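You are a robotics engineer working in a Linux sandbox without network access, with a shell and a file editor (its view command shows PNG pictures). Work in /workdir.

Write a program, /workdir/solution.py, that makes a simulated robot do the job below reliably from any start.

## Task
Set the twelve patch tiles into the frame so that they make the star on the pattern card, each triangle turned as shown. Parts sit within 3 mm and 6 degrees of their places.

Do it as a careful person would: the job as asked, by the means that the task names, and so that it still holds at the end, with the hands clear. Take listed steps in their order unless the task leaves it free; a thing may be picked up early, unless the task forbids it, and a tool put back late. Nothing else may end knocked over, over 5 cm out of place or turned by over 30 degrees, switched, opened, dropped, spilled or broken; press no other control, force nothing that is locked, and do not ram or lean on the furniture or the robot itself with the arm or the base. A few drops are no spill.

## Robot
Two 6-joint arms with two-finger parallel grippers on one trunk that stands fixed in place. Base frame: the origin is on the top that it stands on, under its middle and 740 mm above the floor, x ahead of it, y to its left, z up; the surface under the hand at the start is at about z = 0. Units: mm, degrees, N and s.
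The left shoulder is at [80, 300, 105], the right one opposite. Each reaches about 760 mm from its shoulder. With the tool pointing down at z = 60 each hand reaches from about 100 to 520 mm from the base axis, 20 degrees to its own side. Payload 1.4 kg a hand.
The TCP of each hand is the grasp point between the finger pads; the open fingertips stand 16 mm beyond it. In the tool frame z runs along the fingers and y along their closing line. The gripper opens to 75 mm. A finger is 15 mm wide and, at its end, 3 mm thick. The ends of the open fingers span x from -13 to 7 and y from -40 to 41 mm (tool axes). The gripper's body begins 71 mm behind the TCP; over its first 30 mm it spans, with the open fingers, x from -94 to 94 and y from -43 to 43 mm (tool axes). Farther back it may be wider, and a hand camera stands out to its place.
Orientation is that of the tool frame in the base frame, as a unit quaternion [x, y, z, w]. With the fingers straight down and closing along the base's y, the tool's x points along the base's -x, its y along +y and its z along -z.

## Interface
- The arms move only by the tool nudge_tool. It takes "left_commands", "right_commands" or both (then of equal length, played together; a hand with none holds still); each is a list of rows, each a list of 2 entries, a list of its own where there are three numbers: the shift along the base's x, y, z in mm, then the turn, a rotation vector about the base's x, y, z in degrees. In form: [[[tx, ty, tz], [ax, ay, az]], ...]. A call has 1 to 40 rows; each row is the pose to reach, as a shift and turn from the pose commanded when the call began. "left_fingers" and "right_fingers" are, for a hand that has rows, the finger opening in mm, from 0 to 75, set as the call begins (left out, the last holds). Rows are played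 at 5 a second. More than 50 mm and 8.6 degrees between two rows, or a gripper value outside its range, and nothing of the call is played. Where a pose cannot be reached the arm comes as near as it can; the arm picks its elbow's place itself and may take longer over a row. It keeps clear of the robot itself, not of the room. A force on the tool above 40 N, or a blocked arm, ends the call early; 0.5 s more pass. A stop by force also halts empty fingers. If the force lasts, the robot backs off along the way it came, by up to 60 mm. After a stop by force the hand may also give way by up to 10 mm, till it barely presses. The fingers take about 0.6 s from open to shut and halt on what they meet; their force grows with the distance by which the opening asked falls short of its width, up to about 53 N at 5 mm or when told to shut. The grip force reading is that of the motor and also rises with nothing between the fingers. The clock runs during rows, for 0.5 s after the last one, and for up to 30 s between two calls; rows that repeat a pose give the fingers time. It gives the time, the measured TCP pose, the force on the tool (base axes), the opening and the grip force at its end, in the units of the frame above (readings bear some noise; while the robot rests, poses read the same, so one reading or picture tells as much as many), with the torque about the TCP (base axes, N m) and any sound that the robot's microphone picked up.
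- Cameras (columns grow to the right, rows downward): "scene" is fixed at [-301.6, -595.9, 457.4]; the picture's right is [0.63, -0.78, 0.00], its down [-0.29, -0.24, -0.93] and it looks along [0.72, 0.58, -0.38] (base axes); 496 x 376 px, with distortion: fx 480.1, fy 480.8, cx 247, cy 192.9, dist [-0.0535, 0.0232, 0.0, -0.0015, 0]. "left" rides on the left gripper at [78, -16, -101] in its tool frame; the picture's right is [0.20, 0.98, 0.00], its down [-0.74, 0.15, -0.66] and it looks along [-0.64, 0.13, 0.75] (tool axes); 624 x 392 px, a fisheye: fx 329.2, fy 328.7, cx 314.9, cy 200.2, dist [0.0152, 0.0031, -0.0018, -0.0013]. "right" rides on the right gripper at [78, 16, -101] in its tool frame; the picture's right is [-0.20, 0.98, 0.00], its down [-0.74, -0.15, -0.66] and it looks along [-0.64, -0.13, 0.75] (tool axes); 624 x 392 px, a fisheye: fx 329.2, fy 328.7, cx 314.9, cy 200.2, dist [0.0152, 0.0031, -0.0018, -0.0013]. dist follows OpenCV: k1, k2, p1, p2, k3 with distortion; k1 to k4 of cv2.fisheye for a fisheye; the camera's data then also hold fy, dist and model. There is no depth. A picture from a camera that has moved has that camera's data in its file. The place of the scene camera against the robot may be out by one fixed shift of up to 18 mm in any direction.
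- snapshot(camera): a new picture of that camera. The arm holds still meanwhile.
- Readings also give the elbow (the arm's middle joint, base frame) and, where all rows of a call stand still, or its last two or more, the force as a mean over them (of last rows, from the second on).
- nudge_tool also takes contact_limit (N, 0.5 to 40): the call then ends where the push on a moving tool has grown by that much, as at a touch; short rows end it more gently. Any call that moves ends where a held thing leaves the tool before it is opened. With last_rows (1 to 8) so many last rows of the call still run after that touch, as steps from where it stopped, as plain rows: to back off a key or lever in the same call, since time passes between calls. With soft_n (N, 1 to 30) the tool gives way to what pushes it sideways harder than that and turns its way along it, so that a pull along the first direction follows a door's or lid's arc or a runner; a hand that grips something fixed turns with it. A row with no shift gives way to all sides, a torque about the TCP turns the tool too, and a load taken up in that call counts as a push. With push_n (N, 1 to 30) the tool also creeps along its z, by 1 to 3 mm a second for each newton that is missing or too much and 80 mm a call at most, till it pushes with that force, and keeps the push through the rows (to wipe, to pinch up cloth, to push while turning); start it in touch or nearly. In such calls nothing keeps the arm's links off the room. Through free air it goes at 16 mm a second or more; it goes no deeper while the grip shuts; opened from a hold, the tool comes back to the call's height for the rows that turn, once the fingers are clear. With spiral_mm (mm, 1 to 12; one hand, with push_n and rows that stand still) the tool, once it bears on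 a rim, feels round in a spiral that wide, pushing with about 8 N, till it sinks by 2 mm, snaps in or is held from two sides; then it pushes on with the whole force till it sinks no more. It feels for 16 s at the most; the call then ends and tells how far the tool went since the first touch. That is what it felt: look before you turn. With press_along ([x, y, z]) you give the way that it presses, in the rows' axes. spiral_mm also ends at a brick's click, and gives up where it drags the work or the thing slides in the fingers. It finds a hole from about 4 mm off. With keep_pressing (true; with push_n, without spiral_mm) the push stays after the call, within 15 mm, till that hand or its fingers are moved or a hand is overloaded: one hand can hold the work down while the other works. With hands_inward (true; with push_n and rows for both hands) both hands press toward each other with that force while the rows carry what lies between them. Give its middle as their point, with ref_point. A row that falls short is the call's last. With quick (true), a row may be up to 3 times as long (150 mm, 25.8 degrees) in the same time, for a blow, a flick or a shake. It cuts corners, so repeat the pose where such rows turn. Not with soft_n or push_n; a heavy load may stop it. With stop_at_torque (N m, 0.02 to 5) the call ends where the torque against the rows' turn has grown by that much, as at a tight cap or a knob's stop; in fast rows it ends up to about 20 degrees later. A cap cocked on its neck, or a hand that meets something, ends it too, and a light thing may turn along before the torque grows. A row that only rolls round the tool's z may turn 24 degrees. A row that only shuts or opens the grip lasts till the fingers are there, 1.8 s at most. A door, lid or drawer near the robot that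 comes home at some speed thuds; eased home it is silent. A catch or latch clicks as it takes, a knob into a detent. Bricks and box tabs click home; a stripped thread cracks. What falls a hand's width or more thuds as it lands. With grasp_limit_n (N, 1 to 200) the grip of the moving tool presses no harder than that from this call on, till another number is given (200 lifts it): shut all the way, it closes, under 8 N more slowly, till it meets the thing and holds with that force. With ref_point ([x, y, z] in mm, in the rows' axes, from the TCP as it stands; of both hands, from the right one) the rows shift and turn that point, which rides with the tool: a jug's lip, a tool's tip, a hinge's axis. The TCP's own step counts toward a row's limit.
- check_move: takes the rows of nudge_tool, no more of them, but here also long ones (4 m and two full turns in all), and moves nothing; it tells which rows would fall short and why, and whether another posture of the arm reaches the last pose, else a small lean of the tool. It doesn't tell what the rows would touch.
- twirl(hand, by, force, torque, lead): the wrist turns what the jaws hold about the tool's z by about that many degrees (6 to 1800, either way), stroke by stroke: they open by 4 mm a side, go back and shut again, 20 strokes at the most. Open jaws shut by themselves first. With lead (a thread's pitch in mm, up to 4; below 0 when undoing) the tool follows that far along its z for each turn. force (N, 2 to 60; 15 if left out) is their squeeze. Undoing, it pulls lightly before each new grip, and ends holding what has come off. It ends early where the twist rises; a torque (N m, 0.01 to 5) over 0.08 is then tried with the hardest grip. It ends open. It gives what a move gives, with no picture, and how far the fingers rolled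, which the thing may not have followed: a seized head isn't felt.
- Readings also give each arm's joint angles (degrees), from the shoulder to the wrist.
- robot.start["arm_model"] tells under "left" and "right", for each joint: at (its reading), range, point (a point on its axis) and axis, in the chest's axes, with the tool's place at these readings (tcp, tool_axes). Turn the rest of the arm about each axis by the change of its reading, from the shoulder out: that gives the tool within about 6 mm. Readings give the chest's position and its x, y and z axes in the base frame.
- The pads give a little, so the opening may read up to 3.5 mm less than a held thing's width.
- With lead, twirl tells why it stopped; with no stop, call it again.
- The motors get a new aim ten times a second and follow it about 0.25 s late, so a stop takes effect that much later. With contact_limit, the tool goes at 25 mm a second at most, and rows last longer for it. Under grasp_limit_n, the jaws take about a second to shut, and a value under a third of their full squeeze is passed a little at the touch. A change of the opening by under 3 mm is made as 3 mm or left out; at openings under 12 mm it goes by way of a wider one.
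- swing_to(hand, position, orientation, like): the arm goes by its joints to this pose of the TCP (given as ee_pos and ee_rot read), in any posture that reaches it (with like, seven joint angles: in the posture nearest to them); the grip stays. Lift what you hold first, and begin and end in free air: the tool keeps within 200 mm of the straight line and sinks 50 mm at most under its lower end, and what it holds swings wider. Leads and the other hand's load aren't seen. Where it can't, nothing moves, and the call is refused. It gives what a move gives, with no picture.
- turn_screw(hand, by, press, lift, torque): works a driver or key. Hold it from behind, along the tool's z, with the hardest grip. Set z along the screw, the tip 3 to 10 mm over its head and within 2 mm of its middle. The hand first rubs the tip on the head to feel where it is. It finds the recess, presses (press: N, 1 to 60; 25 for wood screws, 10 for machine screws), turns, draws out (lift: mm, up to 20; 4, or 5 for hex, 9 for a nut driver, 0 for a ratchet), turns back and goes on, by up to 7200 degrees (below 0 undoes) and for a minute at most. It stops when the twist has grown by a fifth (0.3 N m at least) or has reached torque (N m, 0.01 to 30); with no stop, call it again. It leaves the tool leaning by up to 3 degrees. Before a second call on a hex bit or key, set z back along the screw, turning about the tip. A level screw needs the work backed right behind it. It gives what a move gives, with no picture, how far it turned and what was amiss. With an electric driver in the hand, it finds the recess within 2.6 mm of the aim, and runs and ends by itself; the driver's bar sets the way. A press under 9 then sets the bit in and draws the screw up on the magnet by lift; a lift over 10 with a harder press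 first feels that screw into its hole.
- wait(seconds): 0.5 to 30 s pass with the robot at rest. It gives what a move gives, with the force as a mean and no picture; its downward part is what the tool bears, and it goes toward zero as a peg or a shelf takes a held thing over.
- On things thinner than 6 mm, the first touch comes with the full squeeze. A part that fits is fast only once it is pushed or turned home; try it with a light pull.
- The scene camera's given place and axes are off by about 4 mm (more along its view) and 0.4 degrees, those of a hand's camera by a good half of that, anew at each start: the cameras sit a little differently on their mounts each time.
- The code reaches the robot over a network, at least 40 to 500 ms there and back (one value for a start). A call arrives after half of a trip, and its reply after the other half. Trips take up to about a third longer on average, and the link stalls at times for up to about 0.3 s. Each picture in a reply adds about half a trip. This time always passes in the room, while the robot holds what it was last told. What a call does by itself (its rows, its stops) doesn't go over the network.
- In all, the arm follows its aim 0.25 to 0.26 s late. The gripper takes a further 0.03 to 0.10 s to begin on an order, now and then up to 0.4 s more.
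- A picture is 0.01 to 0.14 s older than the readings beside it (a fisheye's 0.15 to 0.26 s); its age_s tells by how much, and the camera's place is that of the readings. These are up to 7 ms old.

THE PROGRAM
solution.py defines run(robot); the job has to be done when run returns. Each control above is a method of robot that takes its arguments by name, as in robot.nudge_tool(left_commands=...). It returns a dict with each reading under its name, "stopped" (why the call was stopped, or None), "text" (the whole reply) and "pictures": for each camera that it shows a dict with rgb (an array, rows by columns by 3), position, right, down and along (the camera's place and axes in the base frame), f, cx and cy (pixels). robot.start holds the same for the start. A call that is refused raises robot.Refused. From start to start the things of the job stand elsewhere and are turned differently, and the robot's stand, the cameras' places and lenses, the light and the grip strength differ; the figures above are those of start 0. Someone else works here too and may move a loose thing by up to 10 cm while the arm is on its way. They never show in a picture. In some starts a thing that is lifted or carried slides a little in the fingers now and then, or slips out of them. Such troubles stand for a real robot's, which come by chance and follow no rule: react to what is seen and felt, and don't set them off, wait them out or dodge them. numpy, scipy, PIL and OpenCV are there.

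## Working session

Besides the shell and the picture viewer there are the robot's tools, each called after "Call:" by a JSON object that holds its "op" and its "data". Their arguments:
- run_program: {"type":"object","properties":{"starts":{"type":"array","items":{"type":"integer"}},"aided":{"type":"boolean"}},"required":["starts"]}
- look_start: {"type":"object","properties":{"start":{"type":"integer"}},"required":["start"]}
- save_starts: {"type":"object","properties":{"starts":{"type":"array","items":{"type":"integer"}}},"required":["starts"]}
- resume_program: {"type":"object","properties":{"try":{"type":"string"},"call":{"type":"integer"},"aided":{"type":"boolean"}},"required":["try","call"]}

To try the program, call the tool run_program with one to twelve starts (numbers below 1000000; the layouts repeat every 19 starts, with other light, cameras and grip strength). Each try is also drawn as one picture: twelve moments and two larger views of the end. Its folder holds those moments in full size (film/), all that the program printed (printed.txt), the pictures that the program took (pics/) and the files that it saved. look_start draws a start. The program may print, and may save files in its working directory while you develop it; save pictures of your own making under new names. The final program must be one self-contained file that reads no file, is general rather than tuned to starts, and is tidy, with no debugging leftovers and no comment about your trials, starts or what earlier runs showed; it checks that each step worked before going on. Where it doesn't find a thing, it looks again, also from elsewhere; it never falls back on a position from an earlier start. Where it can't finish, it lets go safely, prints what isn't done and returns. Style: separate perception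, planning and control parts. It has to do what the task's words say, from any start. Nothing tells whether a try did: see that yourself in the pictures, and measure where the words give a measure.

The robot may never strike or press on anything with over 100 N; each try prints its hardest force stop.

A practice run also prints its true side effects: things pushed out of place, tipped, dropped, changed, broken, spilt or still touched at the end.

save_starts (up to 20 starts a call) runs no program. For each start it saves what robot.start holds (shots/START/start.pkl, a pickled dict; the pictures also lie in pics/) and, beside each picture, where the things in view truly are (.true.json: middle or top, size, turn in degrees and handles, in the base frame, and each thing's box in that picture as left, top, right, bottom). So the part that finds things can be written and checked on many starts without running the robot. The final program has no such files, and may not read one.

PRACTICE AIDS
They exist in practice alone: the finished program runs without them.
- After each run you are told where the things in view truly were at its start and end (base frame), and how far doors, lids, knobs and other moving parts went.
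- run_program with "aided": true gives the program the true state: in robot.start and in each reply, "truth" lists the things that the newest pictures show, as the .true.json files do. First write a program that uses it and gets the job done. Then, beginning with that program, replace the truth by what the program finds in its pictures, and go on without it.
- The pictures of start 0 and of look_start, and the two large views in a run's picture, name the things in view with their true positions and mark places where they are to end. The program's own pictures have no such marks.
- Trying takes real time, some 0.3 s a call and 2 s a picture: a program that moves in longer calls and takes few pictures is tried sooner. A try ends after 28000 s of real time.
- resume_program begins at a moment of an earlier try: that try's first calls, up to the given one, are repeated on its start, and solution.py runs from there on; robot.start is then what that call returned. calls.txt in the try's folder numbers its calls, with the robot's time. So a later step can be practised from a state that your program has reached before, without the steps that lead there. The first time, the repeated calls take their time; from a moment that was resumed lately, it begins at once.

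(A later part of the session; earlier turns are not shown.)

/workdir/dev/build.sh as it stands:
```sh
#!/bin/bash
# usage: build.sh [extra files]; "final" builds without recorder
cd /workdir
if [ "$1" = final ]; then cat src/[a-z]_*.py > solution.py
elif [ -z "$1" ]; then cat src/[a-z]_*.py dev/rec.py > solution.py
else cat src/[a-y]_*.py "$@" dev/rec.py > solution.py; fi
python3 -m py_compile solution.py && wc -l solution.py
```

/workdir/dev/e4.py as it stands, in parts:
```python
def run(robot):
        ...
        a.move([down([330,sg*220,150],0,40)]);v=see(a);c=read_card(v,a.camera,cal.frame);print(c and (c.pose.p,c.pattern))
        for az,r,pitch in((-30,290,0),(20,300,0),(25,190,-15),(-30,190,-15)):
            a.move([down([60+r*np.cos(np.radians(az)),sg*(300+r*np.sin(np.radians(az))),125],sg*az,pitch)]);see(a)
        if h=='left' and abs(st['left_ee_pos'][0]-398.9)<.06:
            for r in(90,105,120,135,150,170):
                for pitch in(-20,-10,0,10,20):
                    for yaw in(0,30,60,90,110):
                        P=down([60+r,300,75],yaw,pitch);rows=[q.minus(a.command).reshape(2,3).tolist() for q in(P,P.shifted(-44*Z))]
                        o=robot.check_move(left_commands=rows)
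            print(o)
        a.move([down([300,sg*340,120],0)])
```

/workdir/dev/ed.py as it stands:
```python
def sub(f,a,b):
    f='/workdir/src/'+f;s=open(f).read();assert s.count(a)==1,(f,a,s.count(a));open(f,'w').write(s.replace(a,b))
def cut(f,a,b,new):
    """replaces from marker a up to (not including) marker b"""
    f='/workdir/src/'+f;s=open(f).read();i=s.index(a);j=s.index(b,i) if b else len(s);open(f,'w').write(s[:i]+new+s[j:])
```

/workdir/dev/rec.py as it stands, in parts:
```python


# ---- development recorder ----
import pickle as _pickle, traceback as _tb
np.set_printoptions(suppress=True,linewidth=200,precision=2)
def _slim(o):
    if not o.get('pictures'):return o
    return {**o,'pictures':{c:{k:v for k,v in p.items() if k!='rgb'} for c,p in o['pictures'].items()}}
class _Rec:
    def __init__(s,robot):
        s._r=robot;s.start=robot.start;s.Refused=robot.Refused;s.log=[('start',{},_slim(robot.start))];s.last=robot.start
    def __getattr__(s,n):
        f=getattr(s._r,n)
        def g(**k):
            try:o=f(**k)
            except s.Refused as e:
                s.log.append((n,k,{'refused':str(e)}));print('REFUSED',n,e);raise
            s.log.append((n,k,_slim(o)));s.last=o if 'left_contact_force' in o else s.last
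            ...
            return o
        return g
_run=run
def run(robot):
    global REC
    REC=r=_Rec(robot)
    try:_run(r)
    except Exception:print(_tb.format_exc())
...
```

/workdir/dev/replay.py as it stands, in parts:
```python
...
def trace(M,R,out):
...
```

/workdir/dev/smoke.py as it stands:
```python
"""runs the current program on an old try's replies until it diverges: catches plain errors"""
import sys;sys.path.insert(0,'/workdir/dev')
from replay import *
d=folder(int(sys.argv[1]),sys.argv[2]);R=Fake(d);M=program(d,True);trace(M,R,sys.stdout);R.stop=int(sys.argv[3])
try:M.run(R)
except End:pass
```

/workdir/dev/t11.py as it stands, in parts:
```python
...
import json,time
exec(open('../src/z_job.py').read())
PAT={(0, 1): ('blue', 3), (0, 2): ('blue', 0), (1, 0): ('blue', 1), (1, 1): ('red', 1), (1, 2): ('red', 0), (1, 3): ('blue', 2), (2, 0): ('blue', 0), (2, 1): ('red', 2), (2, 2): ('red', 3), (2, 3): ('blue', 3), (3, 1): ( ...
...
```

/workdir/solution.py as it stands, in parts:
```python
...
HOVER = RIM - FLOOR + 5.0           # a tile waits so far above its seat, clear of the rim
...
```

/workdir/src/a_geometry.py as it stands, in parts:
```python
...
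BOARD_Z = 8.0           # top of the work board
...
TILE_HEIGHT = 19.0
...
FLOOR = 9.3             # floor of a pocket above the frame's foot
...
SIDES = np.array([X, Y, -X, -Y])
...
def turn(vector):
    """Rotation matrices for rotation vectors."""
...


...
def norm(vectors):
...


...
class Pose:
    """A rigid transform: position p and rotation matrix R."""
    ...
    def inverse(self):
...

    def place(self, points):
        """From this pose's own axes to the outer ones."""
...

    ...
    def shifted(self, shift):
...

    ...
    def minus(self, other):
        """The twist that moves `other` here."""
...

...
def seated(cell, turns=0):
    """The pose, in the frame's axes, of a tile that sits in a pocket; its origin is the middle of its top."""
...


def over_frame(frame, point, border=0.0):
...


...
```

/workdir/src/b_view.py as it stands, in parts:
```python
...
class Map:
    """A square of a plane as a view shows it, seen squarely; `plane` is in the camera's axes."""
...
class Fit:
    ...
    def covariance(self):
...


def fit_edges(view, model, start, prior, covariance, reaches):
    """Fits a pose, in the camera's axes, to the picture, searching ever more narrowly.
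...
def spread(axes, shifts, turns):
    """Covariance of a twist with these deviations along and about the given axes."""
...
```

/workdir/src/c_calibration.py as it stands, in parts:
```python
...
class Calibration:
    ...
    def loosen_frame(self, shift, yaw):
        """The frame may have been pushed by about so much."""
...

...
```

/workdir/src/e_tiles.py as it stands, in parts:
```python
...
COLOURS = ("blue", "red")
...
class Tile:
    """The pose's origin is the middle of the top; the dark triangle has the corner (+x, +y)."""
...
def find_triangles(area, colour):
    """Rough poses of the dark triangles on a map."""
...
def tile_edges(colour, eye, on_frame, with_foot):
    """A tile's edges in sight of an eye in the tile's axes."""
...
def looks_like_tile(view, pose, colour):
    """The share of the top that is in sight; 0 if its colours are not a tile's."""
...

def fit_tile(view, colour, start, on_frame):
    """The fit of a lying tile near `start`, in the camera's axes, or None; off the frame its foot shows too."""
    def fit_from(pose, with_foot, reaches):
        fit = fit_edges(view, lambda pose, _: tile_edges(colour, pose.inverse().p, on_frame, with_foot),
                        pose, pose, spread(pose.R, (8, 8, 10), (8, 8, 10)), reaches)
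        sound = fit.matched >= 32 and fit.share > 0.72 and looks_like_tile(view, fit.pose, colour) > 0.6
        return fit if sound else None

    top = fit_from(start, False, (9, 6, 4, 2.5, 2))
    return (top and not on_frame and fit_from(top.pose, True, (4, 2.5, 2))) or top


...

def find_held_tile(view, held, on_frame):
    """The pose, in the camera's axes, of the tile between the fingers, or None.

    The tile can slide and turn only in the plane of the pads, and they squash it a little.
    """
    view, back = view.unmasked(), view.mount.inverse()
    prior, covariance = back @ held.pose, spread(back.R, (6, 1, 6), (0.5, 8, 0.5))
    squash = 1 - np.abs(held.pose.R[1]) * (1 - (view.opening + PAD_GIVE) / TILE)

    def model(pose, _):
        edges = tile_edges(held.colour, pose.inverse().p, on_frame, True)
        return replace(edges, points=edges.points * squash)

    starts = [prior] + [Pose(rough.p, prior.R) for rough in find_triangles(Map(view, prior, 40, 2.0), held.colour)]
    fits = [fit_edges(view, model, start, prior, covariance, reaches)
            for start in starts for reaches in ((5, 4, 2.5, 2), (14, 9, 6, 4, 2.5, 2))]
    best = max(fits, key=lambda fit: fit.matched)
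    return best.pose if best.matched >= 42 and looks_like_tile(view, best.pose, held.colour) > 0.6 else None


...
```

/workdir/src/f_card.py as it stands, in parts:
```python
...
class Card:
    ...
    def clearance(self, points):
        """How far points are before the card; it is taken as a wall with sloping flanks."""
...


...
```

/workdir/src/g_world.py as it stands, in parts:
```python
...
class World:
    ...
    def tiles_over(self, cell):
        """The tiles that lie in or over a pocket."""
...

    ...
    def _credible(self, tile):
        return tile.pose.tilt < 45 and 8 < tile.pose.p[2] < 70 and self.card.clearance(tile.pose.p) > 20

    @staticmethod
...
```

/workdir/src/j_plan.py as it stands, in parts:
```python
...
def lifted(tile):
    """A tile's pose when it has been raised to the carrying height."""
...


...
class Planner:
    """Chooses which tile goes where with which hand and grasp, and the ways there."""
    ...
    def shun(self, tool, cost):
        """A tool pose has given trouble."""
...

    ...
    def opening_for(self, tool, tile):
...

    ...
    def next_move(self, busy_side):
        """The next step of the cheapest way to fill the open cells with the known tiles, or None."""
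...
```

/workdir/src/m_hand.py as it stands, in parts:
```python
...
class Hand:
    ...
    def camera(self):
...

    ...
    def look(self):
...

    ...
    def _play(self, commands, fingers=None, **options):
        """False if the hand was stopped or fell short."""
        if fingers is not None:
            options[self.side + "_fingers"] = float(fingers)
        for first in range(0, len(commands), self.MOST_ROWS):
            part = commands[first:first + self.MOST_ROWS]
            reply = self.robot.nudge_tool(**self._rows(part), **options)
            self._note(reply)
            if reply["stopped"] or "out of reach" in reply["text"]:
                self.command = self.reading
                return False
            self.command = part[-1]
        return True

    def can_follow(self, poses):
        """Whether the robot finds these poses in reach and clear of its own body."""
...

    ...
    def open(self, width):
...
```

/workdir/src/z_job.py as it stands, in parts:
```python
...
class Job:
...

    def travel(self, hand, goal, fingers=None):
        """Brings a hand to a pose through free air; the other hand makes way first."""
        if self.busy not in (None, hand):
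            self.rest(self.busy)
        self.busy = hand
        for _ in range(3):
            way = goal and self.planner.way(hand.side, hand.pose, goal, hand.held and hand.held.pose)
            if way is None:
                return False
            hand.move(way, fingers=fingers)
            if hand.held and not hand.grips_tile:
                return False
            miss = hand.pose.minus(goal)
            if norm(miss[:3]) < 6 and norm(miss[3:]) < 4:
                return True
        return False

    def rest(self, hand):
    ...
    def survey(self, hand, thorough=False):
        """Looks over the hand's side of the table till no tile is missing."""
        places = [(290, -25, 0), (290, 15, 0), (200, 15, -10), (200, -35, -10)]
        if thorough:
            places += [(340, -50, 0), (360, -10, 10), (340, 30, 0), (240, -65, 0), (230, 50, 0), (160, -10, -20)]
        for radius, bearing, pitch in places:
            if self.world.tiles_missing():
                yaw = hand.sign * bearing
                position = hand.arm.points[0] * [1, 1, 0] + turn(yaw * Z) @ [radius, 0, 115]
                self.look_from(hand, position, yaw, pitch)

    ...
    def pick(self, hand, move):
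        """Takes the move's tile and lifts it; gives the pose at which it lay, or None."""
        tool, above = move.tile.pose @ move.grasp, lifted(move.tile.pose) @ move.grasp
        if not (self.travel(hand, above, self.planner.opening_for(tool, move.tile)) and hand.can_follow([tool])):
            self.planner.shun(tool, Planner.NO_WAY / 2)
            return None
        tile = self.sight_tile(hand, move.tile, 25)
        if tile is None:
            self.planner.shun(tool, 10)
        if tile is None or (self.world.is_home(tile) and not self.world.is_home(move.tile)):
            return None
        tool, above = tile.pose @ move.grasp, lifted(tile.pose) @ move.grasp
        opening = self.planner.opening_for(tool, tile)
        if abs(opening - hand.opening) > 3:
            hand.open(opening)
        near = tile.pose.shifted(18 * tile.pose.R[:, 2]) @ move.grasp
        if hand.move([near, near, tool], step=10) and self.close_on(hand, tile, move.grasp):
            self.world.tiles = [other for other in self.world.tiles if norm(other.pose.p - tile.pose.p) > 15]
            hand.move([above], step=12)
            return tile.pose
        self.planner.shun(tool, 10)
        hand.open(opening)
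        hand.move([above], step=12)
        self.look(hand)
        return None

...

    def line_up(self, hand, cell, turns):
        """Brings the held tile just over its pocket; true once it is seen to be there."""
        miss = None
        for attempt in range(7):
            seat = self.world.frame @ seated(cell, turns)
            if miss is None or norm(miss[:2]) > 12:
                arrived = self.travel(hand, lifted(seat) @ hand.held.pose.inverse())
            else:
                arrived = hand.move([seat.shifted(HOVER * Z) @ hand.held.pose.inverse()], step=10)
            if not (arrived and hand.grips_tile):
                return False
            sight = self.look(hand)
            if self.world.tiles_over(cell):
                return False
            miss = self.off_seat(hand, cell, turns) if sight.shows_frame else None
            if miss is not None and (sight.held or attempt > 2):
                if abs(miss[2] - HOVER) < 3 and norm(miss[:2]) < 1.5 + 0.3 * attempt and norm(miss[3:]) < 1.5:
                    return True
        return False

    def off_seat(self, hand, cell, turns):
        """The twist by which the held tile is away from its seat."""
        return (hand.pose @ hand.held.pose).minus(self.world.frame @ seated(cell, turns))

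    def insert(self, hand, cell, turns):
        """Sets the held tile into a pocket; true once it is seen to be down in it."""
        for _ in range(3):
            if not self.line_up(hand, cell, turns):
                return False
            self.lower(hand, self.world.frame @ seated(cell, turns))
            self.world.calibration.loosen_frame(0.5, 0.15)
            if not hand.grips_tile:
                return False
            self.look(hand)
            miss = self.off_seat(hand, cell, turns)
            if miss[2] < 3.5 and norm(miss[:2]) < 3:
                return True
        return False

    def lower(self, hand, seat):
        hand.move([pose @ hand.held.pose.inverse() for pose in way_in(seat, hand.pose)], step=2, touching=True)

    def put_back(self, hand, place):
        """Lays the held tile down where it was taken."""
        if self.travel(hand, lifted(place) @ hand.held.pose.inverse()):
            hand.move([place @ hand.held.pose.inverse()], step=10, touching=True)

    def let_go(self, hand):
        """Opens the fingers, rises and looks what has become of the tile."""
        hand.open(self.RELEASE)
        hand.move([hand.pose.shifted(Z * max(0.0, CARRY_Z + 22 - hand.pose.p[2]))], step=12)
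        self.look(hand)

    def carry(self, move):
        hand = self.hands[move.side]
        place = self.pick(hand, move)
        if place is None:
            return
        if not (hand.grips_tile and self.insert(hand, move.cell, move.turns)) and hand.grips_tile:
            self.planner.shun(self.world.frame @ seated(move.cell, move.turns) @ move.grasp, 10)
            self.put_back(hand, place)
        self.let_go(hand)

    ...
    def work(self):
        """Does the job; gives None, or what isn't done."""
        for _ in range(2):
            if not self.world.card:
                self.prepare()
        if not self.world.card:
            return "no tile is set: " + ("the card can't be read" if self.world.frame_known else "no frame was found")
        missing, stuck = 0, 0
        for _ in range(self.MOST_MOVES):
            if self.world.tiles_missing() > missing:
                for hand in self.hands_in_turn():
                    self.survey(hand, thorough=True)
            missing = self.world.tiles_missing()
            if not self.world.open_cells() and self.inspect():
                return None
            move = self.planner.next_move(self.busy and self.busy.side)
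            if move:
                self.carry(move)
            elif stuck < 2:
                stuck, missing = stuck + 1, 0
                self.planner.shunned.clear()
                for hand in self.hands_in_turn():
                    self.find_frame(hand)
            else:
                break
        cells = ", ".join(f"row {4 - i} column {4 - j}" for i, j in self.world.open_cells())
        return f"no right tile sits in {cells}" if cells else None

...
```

View /tmp/m.png

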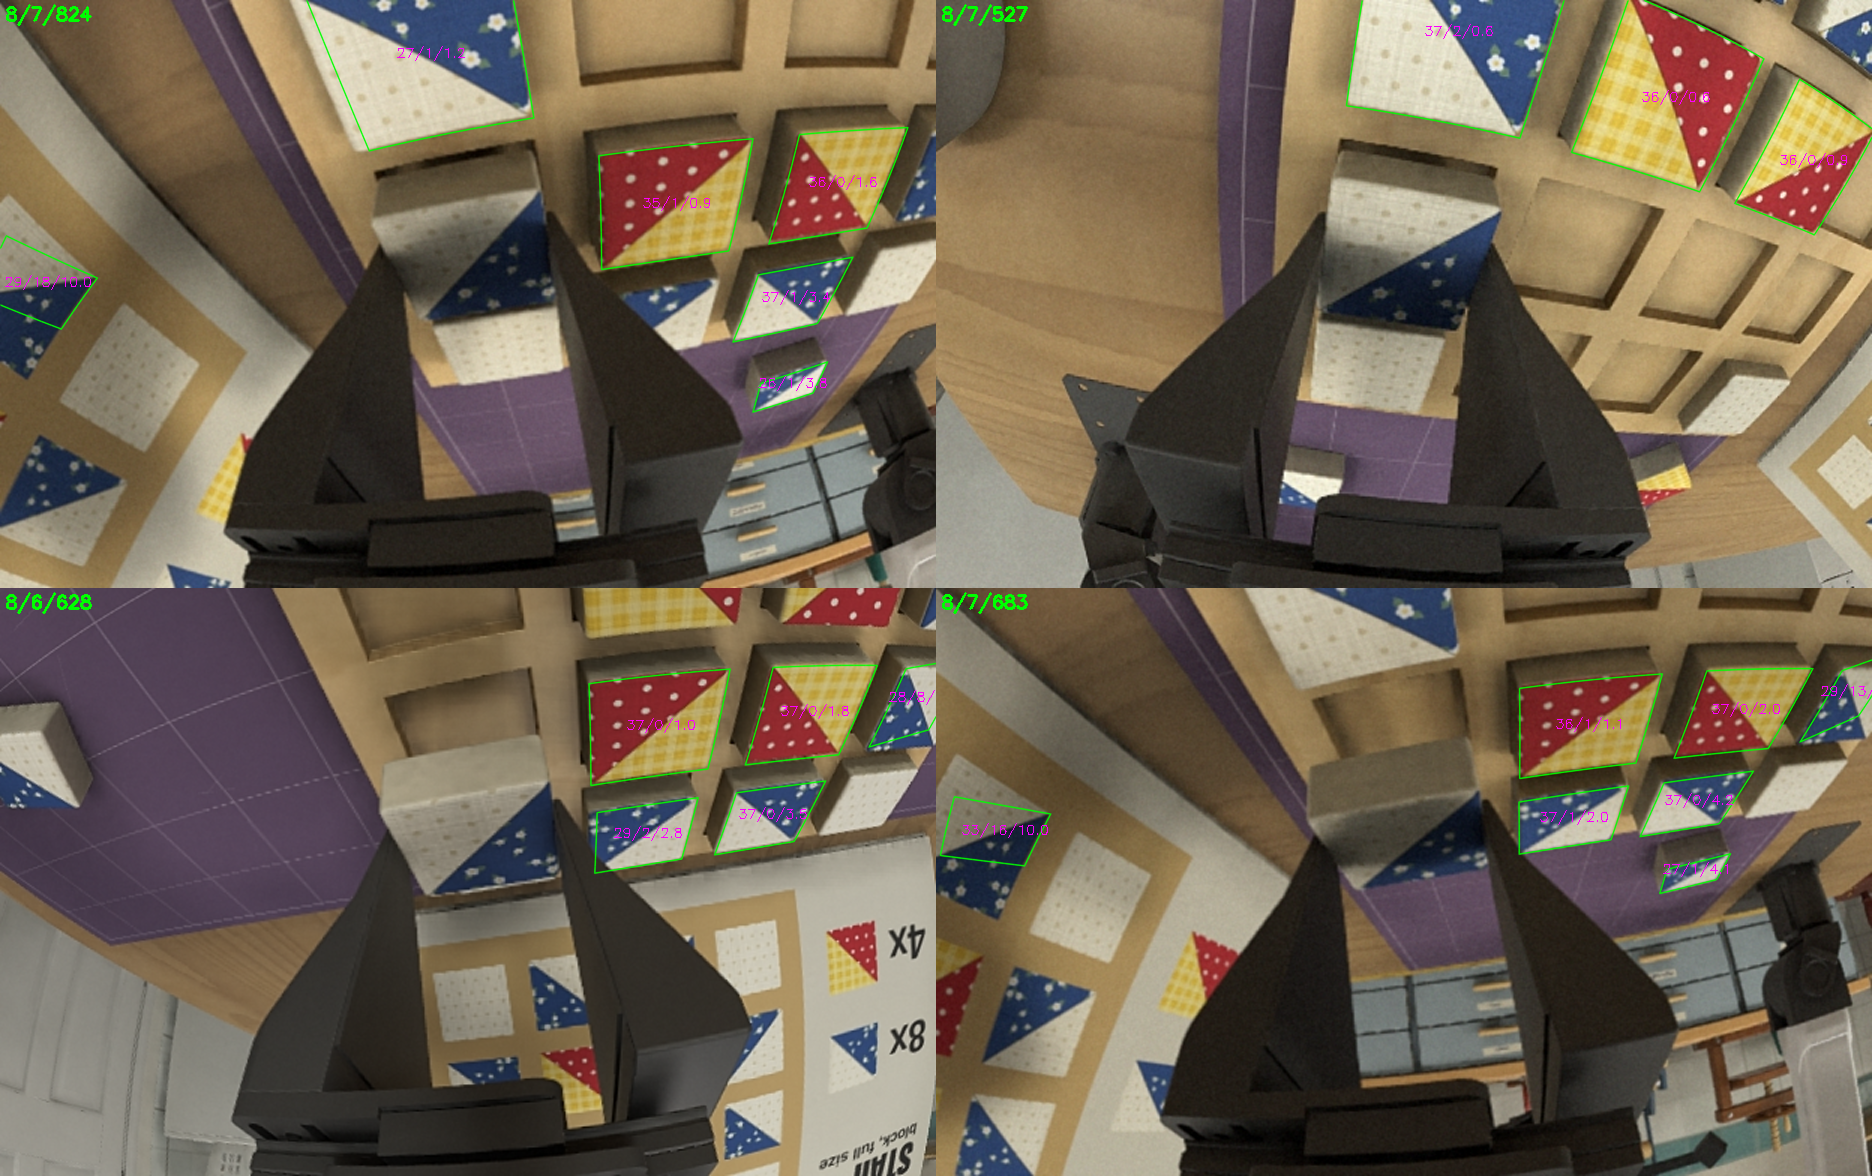

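```bash
cd /workdir; PYTHONPATH=dev python3 - <<'EOF'
from ed import *
cut('e_tiles.py','def fit_tile(','def find_held_tile(','''def fit_tile(view, colour, start, on_frame, in_sight):
    """The fit, in the camera's axes, of a tile that lies near `start` with that share of its top in sight; or None."""
    def fit_from(first, with_foot, reaches):
        fit = fit_edges(view, lambda pose, _: tile_edges(colour, pose.inverse().p, on_frame, with_foot),
                        first, first, spread(first.R, (8, 8, 10), (8, 8, 10)), reaches)
        sound = fit.matched >= 32 and fit.share > 0.72 and looks_like_tile(view, fit.pose, colour) > in_sight
        return fit if sound and norm(fit.pose.p) < 380 else None

    top = fit_from(start, False, (9, 6, 4, 2.5, 2))
    return (top and not on_frame and fit_from(top.pose, True, (4, 2.5, 2))) or top


def find_tiles(view, camera, frame, known):
    """The tiles that lie in sight, in the base's axes; where a level one doesn't fit, leaning ones are tried."""
    def fits_near(colour, poses, in_sight):
        fits = [fit_tile(view, colour, pose, over_frame(frame, camera.place(pose.p)), in_sight) for pose in poses]
        return [(colour, fit) for fit in fits if fit]

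    ahead = camera.p + 150 * camera.R[:, 2]
    area = Map(view, camera.inverse() @ Pose([ahead[0], ahead[1], BOARD_Z + TILE_HEIGHT + 5]), 300, 2.5)
    found = []
    for colour in COLOURS:
        found += fits_near(colour, [camera.inverse() @ tile.pose for tile in known if tile.colour == colour], 0.6)
        for rough in find_triangles(area, colour):
            leaning = [rough @ Pose(R=turn(18 * axis)) for axis in SIDES]
            found += fits_near(colour, [rough], 0.6) or fits_near(colour, leaning, 0.95)
    tiles = []
    for colour, fit in sorted(found, key=lambda both: -both[1].matched):
        pose = camera @ fit.pose
        if all(norm(pose.p - tile.pose.p) > 25 for tile in tiles):
            tiles.append(Tile(colour, pose, min(np.sqrt(np.trace(fit.covariance[:3, :3])), 10.0)))
    return tiles


''')
sub('g_world.py','''        return tile.pose.tilt < 45 and 8 < tile.pose.p[2] < 70 and self.card.clearance(tile.pose.p) > 20
''','''        lowest = BOARD_Z + (FLOOR + TILE_HEIGHT - 6) * over_frame(self.frame, tile.pose.p)
        return tile.pose.tilt < 45 and lowest < tile.pose.p[2] < 70 and self.card.clearance(tile.pose.p) > 20
''')
cut('z_job.py','    def line_up(','    def put_back(','''    def off_seat(self, hand, cell, turns):
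        """The twist by which the held tile is away from its seat."""
        return (hand.pose @ hand.held.pose).minus(self.world.frame @ seated(cell, turns))

    def over_seat(self, hand, cell, turns, shift):
        """The tool pose that holds the tile so far from its seat."""
        return (self.world.frame @ seated(cell, turns)).shifted(shift) @ hand.held.pose.inverse()

    def bring_over(self, hand, cell, turns):
        """Carries the held tile to above its pocket; true once the pocket is seen there, and empty."""
        for rise in (0, 0, 25, 50):
            above = lifted(self.world.frame @ seated(cell, turns)).shifted(rise * Z)
            if not self.travel(hand, above @ hand.held.pose.inverse()):
                return False
            if self.look(hand).shows_frame and norm(self.off_seat(hand, cell, turns)[:2]) < 8:
                return not self.world.tiles_over(cell)
        return False

    def line_up(self, hand, cell, turns, aim):
        """Brings the held tile just over its pocket; true once it is seen to be there."""
        for attempt in range(5):
            if not (hand.move([self.over_seat(hand, cell, turns, aim + HOVER * Z)], step=10) and hand.grips_tile):
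                return False
            sight = self.look(hand)
            miss = self.off_seat(hand, cell, turns)
            near = norm(miss[:2] - aim[:2]) < 1.4 + 0.3 * attempt and abs(miss[2] - HOVER) < 3 and norm(miss[3:]) < 1.5
            if near and (sight.shows_frame and sight.held or attempt > 1):
                return True
        return False

    def insert(self, hand, cell, turns):
        """Sets the held tile into a pocket; true once it is seen to lie flat in it.

        If it lands on the rim, the next aim makes up for the way in which it has strayed.
        """
        aim = np.zeros(3)
        for _ in range(5):
            if not (self.bring_over(hand, cell, turns) and self.line_up(hand, cell, turns, aim)):
                return False
            hand.move([self.over_seat(hand, cell, turns, aim - 0.5 * Z)], step=3, touching=True)
            self.world.calibration.loosen_frame(0.5, 0.15)
            if not hand.grips_tile:
                return False
            self.look(hand)
            miss = self.off_seat(hand, cell, turns)
            if miss[2] < 2.8 and norm(miss[:2]) < 3 and norm(miss[3:]) < 4:
                return True
            aim[:2] = np.clip(0.6 * (aim[:2] - miss[:2]), -1.5, 1.5)
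        return False

''')
sub('z_job.py','''        places = [(290, -25, 0), (290, 15, 0), (200, 15, -10), (200, -35, -10)]
        if thorough:
            places += [(340, -50, 0), (360, -10, 10), (340, 30, 0), (240, -65, 0), (230, 50, 0), (160, -10, -20)]
        for radius, bearing, pitch in places:
''','''        usual = [(290, -25, 0), (290, 15, 0), (200, 15, -10), (200, -35, -10)]
        further = [(360, -10, 10), (340, 30, 0), (230, 50, 0), (160, -10, -20), (240, -65, 0), (340, -50, 0)]
        for radius, bearing, pitch in further + usual if thorough else usual:
''')
sub('z_job.py','''        if not (self.travel(hand, above, self.planner.opening_for(tool, move.tile)) and hand.can_follow([tool])):
''','''        if not self.travel(hand, above, self.planner.opening_for(tool, move.tile)):
''')
sub('z_job.py','''    def carry(self, move):
''','''    def choose_move(self):
        """The planner's best move whose grasp the robot can take without meeting itself, or None."""
        for _ in range(30):
            move = self.planner.next_move(self.busy and self.busy.side)
            if move is None:
                break
            hand, tool = self.hands[move.side], move.tile.pose @ move.grasp
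            way = self.planner.way(hand.side, hand.pose, lifted(move.tile.pose) @ move.grasp, None)
            if way and hand.can_follow(way + [tool]):
                return move
            self.planner.shun(tool, Planner.NO_WAY / 2)
        return None

    def carry(self, move):
''')
sub('z_job.py','move = self.planner.next_move(self.busy and self.busy.side)\n            if move:','move = self.choose_move()\n            if move:')
EOF
grep -n "def can_follow" -A6 src/m_hand.py; python3 - <<'EOF'
import pickle
L=pickle.load(open('/workdir/runs/008_start7/log.pkl','rb'))
print([o['text'] for n,k,o in L if n=='check_move' and 'short' in o['text']])
import glob
L=pickle.load(open('/workdir/runs/006_start0/log.pkl','rb'))
T=[o['text'] for n,k,o in L if n=='check_move' and 'short' in o['text']];print(T[:4])
EOF
```

```text
84:    def can_follow(self, poses):
85-        """Whether the robot finds these poses in reach and clear of its own body."""
86-        commands = self._commands(poses, 400)
87-        return commands is not None and "fall short" not in self.robot.check_move(**self._rows(commands[-40:]))["text"]
88-
89-    def move(self, poses, step=35.0, fingers=None, touching=False):
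90-        """Moves through the poses. In free air the next move is reckoned from where this one ends."""
["right hand would fall short: row 1 (row 1: the arm would meet the robot's body; short by 36.0 mm and 0.0 degrees; no clear posture reaches the last pose from here; it does with the tool turned by [-15.0, 1.0, 0.0] degrees about the base axes)", "right hand would fall short: row 1 (row 1: the arm would meet the robot's body; short by 43.0 mm and 0.0 degrees; no clear posture reaches the last pose from here; it does with the tool turned by [-15.0, 1.0, 0.0] degrees about the base axes)"]
["left hand would fall short: row 1, 2 (row 1: the arm would meet the robot's body; short by 9.0 mm and 2.0 degrees; no clear posture reaches the last pose from here; it does with the tool turned by [-20.0, 21.0, 7.0] degrees about the base axes)", "left hand would fall short: row 2 (row 2: the arm would meet the robot's body; short by 44.0 mm and 0.0 degrees; no clear posture reaches the last pose from here; it does with the tool turned by [-11.0, 10.0, -4.0] degrees about the base axes)", "left hand would fall short: row 1, 2 (row 1: the arm would meet the robot's body; short by 9.0 mm and 9.0 degrees; no clear posture reaches the last pose from here; it does with the tool turned by [-27.0, 11.0, -7.0] degrees about the base axes)", "left hand would fall short: row 1, 2 (row 1: the arm would meet the robot's body; short by 17.0 mm and 4.0 degrees; no clear posture reaches the last pose from here; it does with the tool turned by [0.0, 30.0, 0.0] degrees about the base axes)"]
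```

```bash
cd /workdir; PYTHONPATH=dev python3 - <<'EOF'
from ed import *
sub('z_job.py','''    def travel(self, hand, goal, fingers=None):
        """Brings a hand to a pose through free air; the other hand makes way first."""
        if self.busy not in (None, hand):
            self.rest(self.busy)
        self.busy = hand
''','''    def make_way_for(self, hand):
        if self.busy not in (None, hand):
            self.rest(self.busy)
        self.busy = hand

    def travel(self, hand, goal, fingers=None):
        """Brings a hand to a pose through free air; true if it got there with what it holds."""
        self.make_way_for(hand)
''')
sub('z_job.py','''            way = self.planner.way(hand.side, hand.pose, lifted(move.tile.pose) @ move.grasp, None)
''','''            self.make_way_for(hand)
            way = self.planner.way(hand.side, hand.pose, lifted(move.tile.pose) @ move.grasp, None)
''')
import pickle,numpy as np
for s in (3,6,7,8):
    L=pickle.load(open('runs/008_start%d/log.pkl'%s,'rb'))
    for i,(n,k,o) in enumerate(L):
        if n=='nudge_tool':
            r=np.array(k.get('left_commands') or k.get('right_commands'))[:,1]
            if len(r)>1 and np.linalg.norm(np.diff(r,axis=0),axis=1).max()>50:print(s,i,len(r),o.get('stopped'),'reach' in o['text'])
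EOF
dev/build.sh; export OMP_NUM_THREADS=1; python3 dev/smoke.py 8 8 26 | cut -c1-160 | tail -8
```

```text
3 55 40 None False
3 291 40 None False
3 574 40 None False
6 75 31 None False
6 83 31 None False
6 282 40 None False
6 292 40 None False
7 815 32 None False
1552 solution.py
  17     look r 022_right [ 265.4 -130.6  121.1] frame True 487/508 s3.6 seen 3 known 9 open 12  F [1.6 1.  0.9]
  19     look r 024_right [ 317.5 -135.3  125.5] frame True 455/469 s1.0 seen 1 known 9 open 12  F [-2.6 -1.8 -1. ]
  19   find_frame True
  19   survey
  21     look r 027_right [ 320.4 -175.7  114.4] frame True 530/548 s0.9 seen 4 known 10 open 12  F [ 1.2  1.6 -0.5]
  23     look r 029_right [ 339.7 -372.1  115.7] frame True 47/47 s1.0 seen 3 known 10 open 12  F [ 2.4 -0.1  1. ]
  25     look r 032_right [ 253.6 -349.6  113.6] frame True 116/116 s1.3 seen 4 known 12 open 12  F [ 1.6 -0.1  1.3]
DIVERGED at 26 nudge_tool check_move
```

Call:
{"op": "run_program", "data": {"starts": [9,10,11,12,13,14]}}

```text
start 9: the program ran to its end; ended at 568 s after 321 calls; force stops 0; side effects: none; picture: runs/011_start9/film.png
truly, at the start (base frame, mm): red patch tile middle [384.0, -195.0, 18.0], turned -56.0 degrees; blue patch tile middle [373.0, -281.0, 18.0], turned 111.0 degrees; blue patch tile middle [424.0, 154.0, 18.0], turned 26.0 degrees; red patch tile middle [213.0, 329.0, 18.0], turned -37.0 degrees; blue patch tile middle [165.0, 192.0, 18.0], turned -25.0 degrees; blue patch tile middle [453.0, -278.0, 17.0], turned -173.0 degrees; red patch tile middle [461.0, 295.0, 15.0], turned -126.0 degrees; blue patch tile middle [274.0, -370.0, 18.0], turned -78.0 degrees; blue patch tile middle [194.0, -355.0, 18.0], turned 91.0 degrees; red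 patch tile middle [212.0, -213.0, 18.0], turned 69.0 degrees; blue patch tile middle [340.0, 343.0, 18.0], turned 73.0 degrees; blue patch tile middle [283.0, 175.0, 18.0], turned 108.0 degrees; label feeder middle [281.0, 310.0, -84.0], turned -90.0 degrees; patch frame middle [295.0, -20.0, 23.0], turned -90.0 degrees; purple work board middle [295.0, -20.0, 4.0], turned -90.0 degrees; star pattern card middle [582.0, -23.0, 133.0], turned -91.0 degrees
truly, at the end (base frame, mm): red patch tile middle [325.0, -49.0, 28.0], turned 0.0 degrees; blue patch tile middle [205.0, -50.0, 28.0], turned 90.0 degrees; blue patch tile middle [385.0, 10.0, 28.0], turned -90.0 degrees; red patch tile middle [265.0, 10.0, 28.0], turned 180.0 degrees; blue patch tile middle [325.0, 71.0, 28.0], turned 90.0 degrees; blue patch tile middle [325.0, -110.0, 28.0], turned -180.0 degrees; red patch tile middle [265.0, -50.0, 28.0], turned -90.0 degrees; blue patch tile middle [385.0, -50.0, 28.0], turned 0.0 degrees; blue patch tile middle [265.0, -110.0, 28.0], turned -90.0 degrees; red patch tile middle [325.0, 10.0, 28.0], turned 90.0 degrees; blue patch tile middle [265.0, 70.0, 28.0], turned 0.0 degrees; blue patch tile middle [205.0, 10.0, 28.0], turned -180.0 degrees; label feeder middle [281.0, 310.0, -84.0], turned -90.0 degrees; patch frame middle [295.0, -20.0, 23.0], turned -90.0 degrees; purple work board middle [295.0, -20.0, 4.0], turned -90.0 degrees; grooved post middle [406.0, 356.0, -278.0], turned -95.0 degrees
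All twelve tiles sit in the frame as the card shows.

start 10: the program ran to its end; ended at 437 s after 264 calls; force stops 0; side effects: none; picture: runs/011_start10/film.png
truly, at the start (base frame, mm): red patch tile middle [467.0, -223.0, 18.0], turned -9.0 degrees; blue patch tile middle [370.0, -293.0, 18.0], turned 150.0 degrees; blue patch tile middle [441.0, 151.0, 18.0], turned 97.0 degrees; red patch tile middle [401.0, 362.0, 18.0], turned 104.0 degrees; blue patch tile middle [186.0, 195.0, 17.0], turned 25.0 degrees; blue patch tile middle [179.0, -218.0, 15.0], turned 25.0 degrees; red patch tile middle [284.0, 330.0, 18.0], turned 79.0 degrees; blue patch tile middle [348.0, -211.0, 18.0], turned -180.0 degrees; blue patch tile middle [209.0, -370.0, 18.0], turned 81.0 degrees; red patch tile middle [324.0, -388.0, 18.0], turned -83.0 degrees; blue patch tile middle [463.0, 287.0, 18.0], turned 23.0 degrees; blue patch tile middle [322.0, 194.0, 18.0], turned 39.0 degrees; label feeder middle [331.0, 310.0, -84.0], turned -90.0 degrees; patch frame middle [345.0, -20.0, 23.0], turned -90.0 degrees; purple work board middle [345.0, -20.0, 4.0], turned -90.0 degrees; star pattern card middle [631.0, 70.0, 133.0], turned -93.0 degrees
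truly, at the end (base frame, mm): red patch tile middle [315.0, -50.0, 28.0], turned -90.0 degrees; blue patch tile middle [315.0, -110.0, 28.0], turned -90.0 degrees; blue patch tile middle [255.0, 10.0, 28.0], turned -180.0 degrees; red patch tile middle [315.0, 10.0, 28.0], turned -179.0 degrees; blue patch tile middle [315.0, 70.0, 28.0], turned 0.0 degrees; blue patch tile middle [435.0, -50.0, 28.0], turned 0.0 degrees; red patch tile middle [375.0, 10.0, 28.0], turned 90.0 degrees; blue patch tile middle [375.0, -110.0, 28.0], turned 180.0 degrees; blue patch tile middle [255.0, -50.0, 28.0], turned 90.0 degrees; red patch tile middle [375.0, -50.0, 28.0], turned 0.0 degrees; blue patch tile middle [435.0, 10.0, 28.0], turned -90.0 degrees; blue patch tile middle [375.0, 70.0, 28.0], turned 90.0 degrees; label feeder middle [331.0, 310.0, -84.0], turned -90.0 degrees; patch frame middle [345.0, -20.0, 23.0], turned -90.0 degrees; purple work board middle [345.0, -20.0, 4.0], turned -90.0 degrees; grooved post middle [371.0, 354.0, -278.0], turned -82.0 degrees
All twelve tiles sit in the frame as the card shows.

start 11: the program ran to its end; ended at 532 s after 266 calls; force stops 0; side effects: none; picture: runs/011_start11/film.png
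truly, at the start (base frame, mm): red patch tile middle [430.0, -265.0, 18.0], turned -83.0 degrees; blue patch tile middle [309.0, -252.0, 18.0], turned 168.0 degrees; blue patch tile middle [486.0, 105.0, 18.0], turned 13.0 degrees; red patch tile middle [250.0, 213.0, 18.0], turned -4.0 degrees; blue patch tile middle [185.0, 131.0, 16.0], turned 66.0 degrees; blue patch tile middle [458.0, -438.0, 18.0], turned 52.0 degrees; red patch tile middle [411.0, 255.0, 18.0], turned -108.0 degrees; blue patch tile middle [233.0, -282.0, 18.0], turned 139.0 degrees; blue patch tile middle [186.0, -393.0, 17.0], turned -35.0 degrees; red patch tile middle [343.0, -397.0, 18.0], turned 72.0 degrees; blue patch tile middle [494.0, 300.0, 18.0], turned 70.0 degrees; blue patch tile middle [323.0, 259.0, 18.0], turned 128.0 degrees; label feeder middle [331.0, 260.0, -84.0], turned -90.0 degrees; patch frame middle [345.0, -70.0, 23.0], turned -90.0 degrees; purple work board middle [345.0, -70.0, 4.0], turned -90.0 degrees; star pattern card middle [640.0, -67.0, 133.0], turned -91.0 degrees
truly, at the end (base frame, mm): red patch tile middle [315.0, -100.0, 28.0], turned -90.0 degrees; blue patch tile middle [375.0, -160.0, 28.0], turned -180.0 degrees; blue patch tile middle [435.0, -40.0, 28.0], turned -90.0 degrees; red patch tile middle [375.0, -40.0, 28.0], turned 90.0 degrees; blue patch tile middle [315.0, 20.0, 28.0], turned 0.0 degrees; blue patch tile middle [255.0, -100.0, 28.0], turned 90.0 degrees; red patch tile middle [315.0, -40.0, 28.0], turned 180.0 degrees; blue patch tile middle [435.0, -100.0, 28.0], turned 0.0 degrees; blue patch tile middle [315.0, -160.0, 28.0], turned -90.0 degrees; red patch tile middle [375.0, -100.0, 28.0], turned 0.0 degrees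; blue patch tile middle [255.0, -40.0, 28.0], turned -180.0 degrees; blue patch tile middle [375.0, 20.0, 28.0], turned 89.0 degrees; label feeder middle [331.0, 260.0, -84.0], turned -90.0 degrees; patch frame middle [345.0, -70.0, 23.0], turned -90.0 degrees; purple work board middle [345.0, -70.0, 4.0], turned -90.0 degrees; grooved post middle [371.0, 304.0, -278.0], turned -82.0 degrees
All twelve tiles sit in the frame as the card shows.

start 12: the program ran to its end; ended at 518 s after 262 calls; force stops 0; side effects: none; picture: runs/011_start12/film.png
truly, at the start (base frame, mm): red patch tile middle [467.0, -151.0, 18.0], turned -72.0 degrees; blue patch tile middle [408.0, -320.0, 18.0], turned -143.0 degrees; blue patch tile middle [430.0, 225.0, 18.0], turned -179.0 degrees; red patch tile middle [258.0, 347.0, 18.0], turned 123.0 degrees; blue patch tile middle [209.0, 212.0, 18.0], turned 81.0 degrees; blue patch tile middle [216.0, -228.0, 18.0], turned -173.0 degrees; red patch tile middle [449.0, 293.0, 18.0], turned -29.0 degrees; blue patch tile middle [315.0, -192.0, 18.0], turned -82.0 degrees; blue patch tile middle [211.0, -334.0, 18.0], turned 174.0 degrees; red patch tile middle [330.0, -288.0, 18.0], turned -140.0 degrees; blue patch tile middle [340.0, 225.0, 18.0], turned -173.0 degrees; blue patch tile middle [390.0, 377.0, 18.0], turned -136.0 degrees; label feeder middle [331.0, 360.0, -84.0], turned -90.0 degrees; patch frame middle [345.0, 30.0, 23.0], turned -90.0 degrees; purple work board middle [345.0, 30.0, 4.0], turned -90.0 degrees; star pattern card middle [629.0, 8.0, 133.0], turned -93.0 degrees
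truly, at the end (base frame, mm): red patch tile middle [375.0, 0.0, 28.0], turned 0.0 degrees; blue patch tile middle [435.0, 0.0, 28.0], turned 0.0 degrees; blue patch tile middle [255.0, 60.0, 28.0], turned -180.0 degrees; red patch tile middle [375.0, 60.0, 28.0], turned 90.0 degrees; blue patch tile middle [375.0, 120.0, 28.0], turned 90.0 degrees; blue patch tile middle [375.0, -60.0, 28.0], turned 180.0 degrees; red patch tile middle [315.0, 60.0, 28.0], turned 180.0 degrees; blue patch tile middle [315.0, -60.0, 28.0], turned -90.0 degrees; blue patch tile middle [255.0, 0.0, 28.0], turned 90.0 degrees; red patch tile middle [315.0, 0.0, 28.0], turned -90.0 degrees; blue patch tile middle [315.0, 120.0, 28.0], turned 0.0 degrees; blue patch tile middle [435.0, 60.0, 28.0], turned -90.0 degrees; label feeder middle [331.0, 360.0, -84.0], turned -90.0 degrees; patch frame middle [345.0, 30.0, 23.0], turned -90.0 degrees; purple work board middle [345.0, 30.0, 4.0], turned -90.0 degrees
All twelve tiles sit in the frame as the card shows.

start 13: the program ran to its end; ended at 611 s after 363 calls; force stops 0; side effects: none; picture: runs/011_start13/film.png
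truly, at the start (base frame, mm): red patch tile middle [417.0, -285.0, 18.0], turned 109.0 degrees; blue patch tile middle [316.0, -341.0, 18.0], turned 164.0 degrees; blue patch tile middle [447.0, 146.0, 18.0], turned -3.0 degrees; red patch tile middle [304.0, 297.0, 18.0], turned -39.0 degrees; blue patch tile middle [324.0, -245.0, 18.0], turned -89.0 degrees; red patch tile middle [447.0, 247.0, 18.0], turned 68.0 degrees; blue patch tile middle [185.0, -256.0, 16.0], turned 139.0 degrees; blue patch tile middle [214.0, -438.0, 18.0], turned -64.0 degrees; red patch tile middle [509.0, -458.0, 16.0], turned 129.0 degrees; blue patch tile middle [349.0, 161.0, 18.0], turned 0.0 degrees; blue patch tile middle [280.0, 222.0, 18.0], turned -171.0 degrees; label feeder middle [331.0, 260.0, -84.0], turned -90.0 degrees; patch frame middle [345.0, -70.0, 23.0], turned -90.0 degrees; purple work board middle [345.0, -70.0, 4.0], turned -90.0 degrees; star pattern card middle [641.0, -116.0, 133.0], turned -92.0 degrees; grooved post middle [371.0, 304.0, -278.0], turned -82.0 degrees
truly, at the end (base frame, mm): red patch tile middle [315.0, -100.0, 28.0], turned -90.0 degrees; blue patch tile middle [375.0, -160.0, 28.0], turned 180.0 degrees; blue patch tile middle [315.0, 20.0, 28.0], turned 0.0 degrees; red patch tile middle [315.0, -40.0, 28.0], turned -180.0 degrees; blue patch tile middle [255.0, -40.0, 28.0], turned -180.0 degrees; blue patch tile middle [435.0, -40.0, 28.0], turned -90.0 degrees; red patch tile middle [375.0, -40.0, 28.0], turned 90.0 degrees; blue patch tile middle [315.0, -160.0, 28.0], turned -90.0 degrees; blue patch tile middle [435.0, -100.0, 28.0], turned 0.0 degrees; red patch tile middle [509.0, -458.0, 16.0], turned 129.0 degrees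; blue patch tile middle [375.0, 20.0, 28.0], turned 90.0 degrees; blue patch tile middle [255.0, -100.0, 28.0], turned 90.0 degrees; label feeder middle [331.0, 260.0, -84.0], turned -90.0 degrees; patch frame middle [345.0, -70.0, 23.0], turned -90.0 degrees; purple work board middle [345.0, -70.0, 4.0], turned -90.0 degrees; grooved post middle [371.0, 304.0, -278.0], turned -82.0 degrees
Not done: no right tile sits in row 2 column 3.

start 14: the program ran to its end; ended at 444 s after 256 calls; force stops 0; side effects: none; picture: runs/011_start14/film.png
truly, at the start (base frame, mm): red patch tile middle [489.0, -190.0, 18.0], turned -74.0 degrees; blue patch tile middle [443.0, -325.0, 18.0], turned 114.0 degrees; blue patch tile middle [468.0, 211.0, 18.0], turned -11.0 degrees; red patch tile middle [360.0, 237.0, 18.0], turned -41.0 degrees; blue patch tile middle [393.0, 388.0, 18.0], turned -143.0 degrees; blue patch tile middle [409.0, -192.0, 18.0], turned 90.0 degrees; red patch tile middle [477.0, 374.0, 18.0], turned 68.0 degrees; blue patch tile middle [301.0, -152.0, 18.0], turned -114.0 degrees; blue patch tile middle [283.0, -251.0, 18.0], turned -50.0 degrees; red patch tile middle [368.0, -339.0, 18.0], turned 77.0 degrees; blue patch tile middle [250.0, 225.0, 18.0], turned -94.0 degrees; blue patch tile middle [322.0, 385.0, 18.0], turned 13.0 degrees; teal work board middle [300.0, -315.0, -118.0], turned -90.0 degrees; patch frame middle [345.0, 30.0, 23.0], turned -90.0 degrees; purple work board middle [345.0, 30.0, 4.0], turned -90.0 degrees; star pattern card middle [642.0, 43.0, 133.0], turned -93.0 degrees
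truly, at the end (base frame, mm): red patch tile middle [375.0, 0.0, 28.0], turned 0.0 degrees; blue patch tile middle [255.0, 0.0, 28.0], turned 90.0 degrees; blue patch tile middle [435.0, 0.0, 28.0], turned 0.0 degrees; red patch tile middle [315.0, 60.0, 28.0], turned 180.0 degrees; blue patch tile middle [375.0, 120.0, 28.0], turned 90.0 degrees; blue patch tile middle [375.0, -60.0, 28.0], turned -180.0 degrees; red patch tile middle [375.0, 60.0, 28.0], turned 90.0 degrees; blue patch tile middle [255.0, 60.0, 28.0], turned -180.0 degrees; blue patch tile middle [315.0, -60.0, 28.0], turned -90.0 degrees; red patch tile middle [315.0, 0.0, 28.0], turned -90.0 degrees; blue patch tile middle [435.0, 60.0, 28.0], turned -90.0 degrees; blue patch tile middle [315.0, 120.0, 28.0], turned 0.0 degrees; teal work board middle [300.0, -315.0, -118.0], turned -90.0 degrees; patch frame middle [345.0, 30.0, 23.0], turned -90.0 degrees; purple work board middle [345.0, 30.0, 4.0], turned -90.0 degrees
All twelve tiles sit in the frame as the card shows.
```

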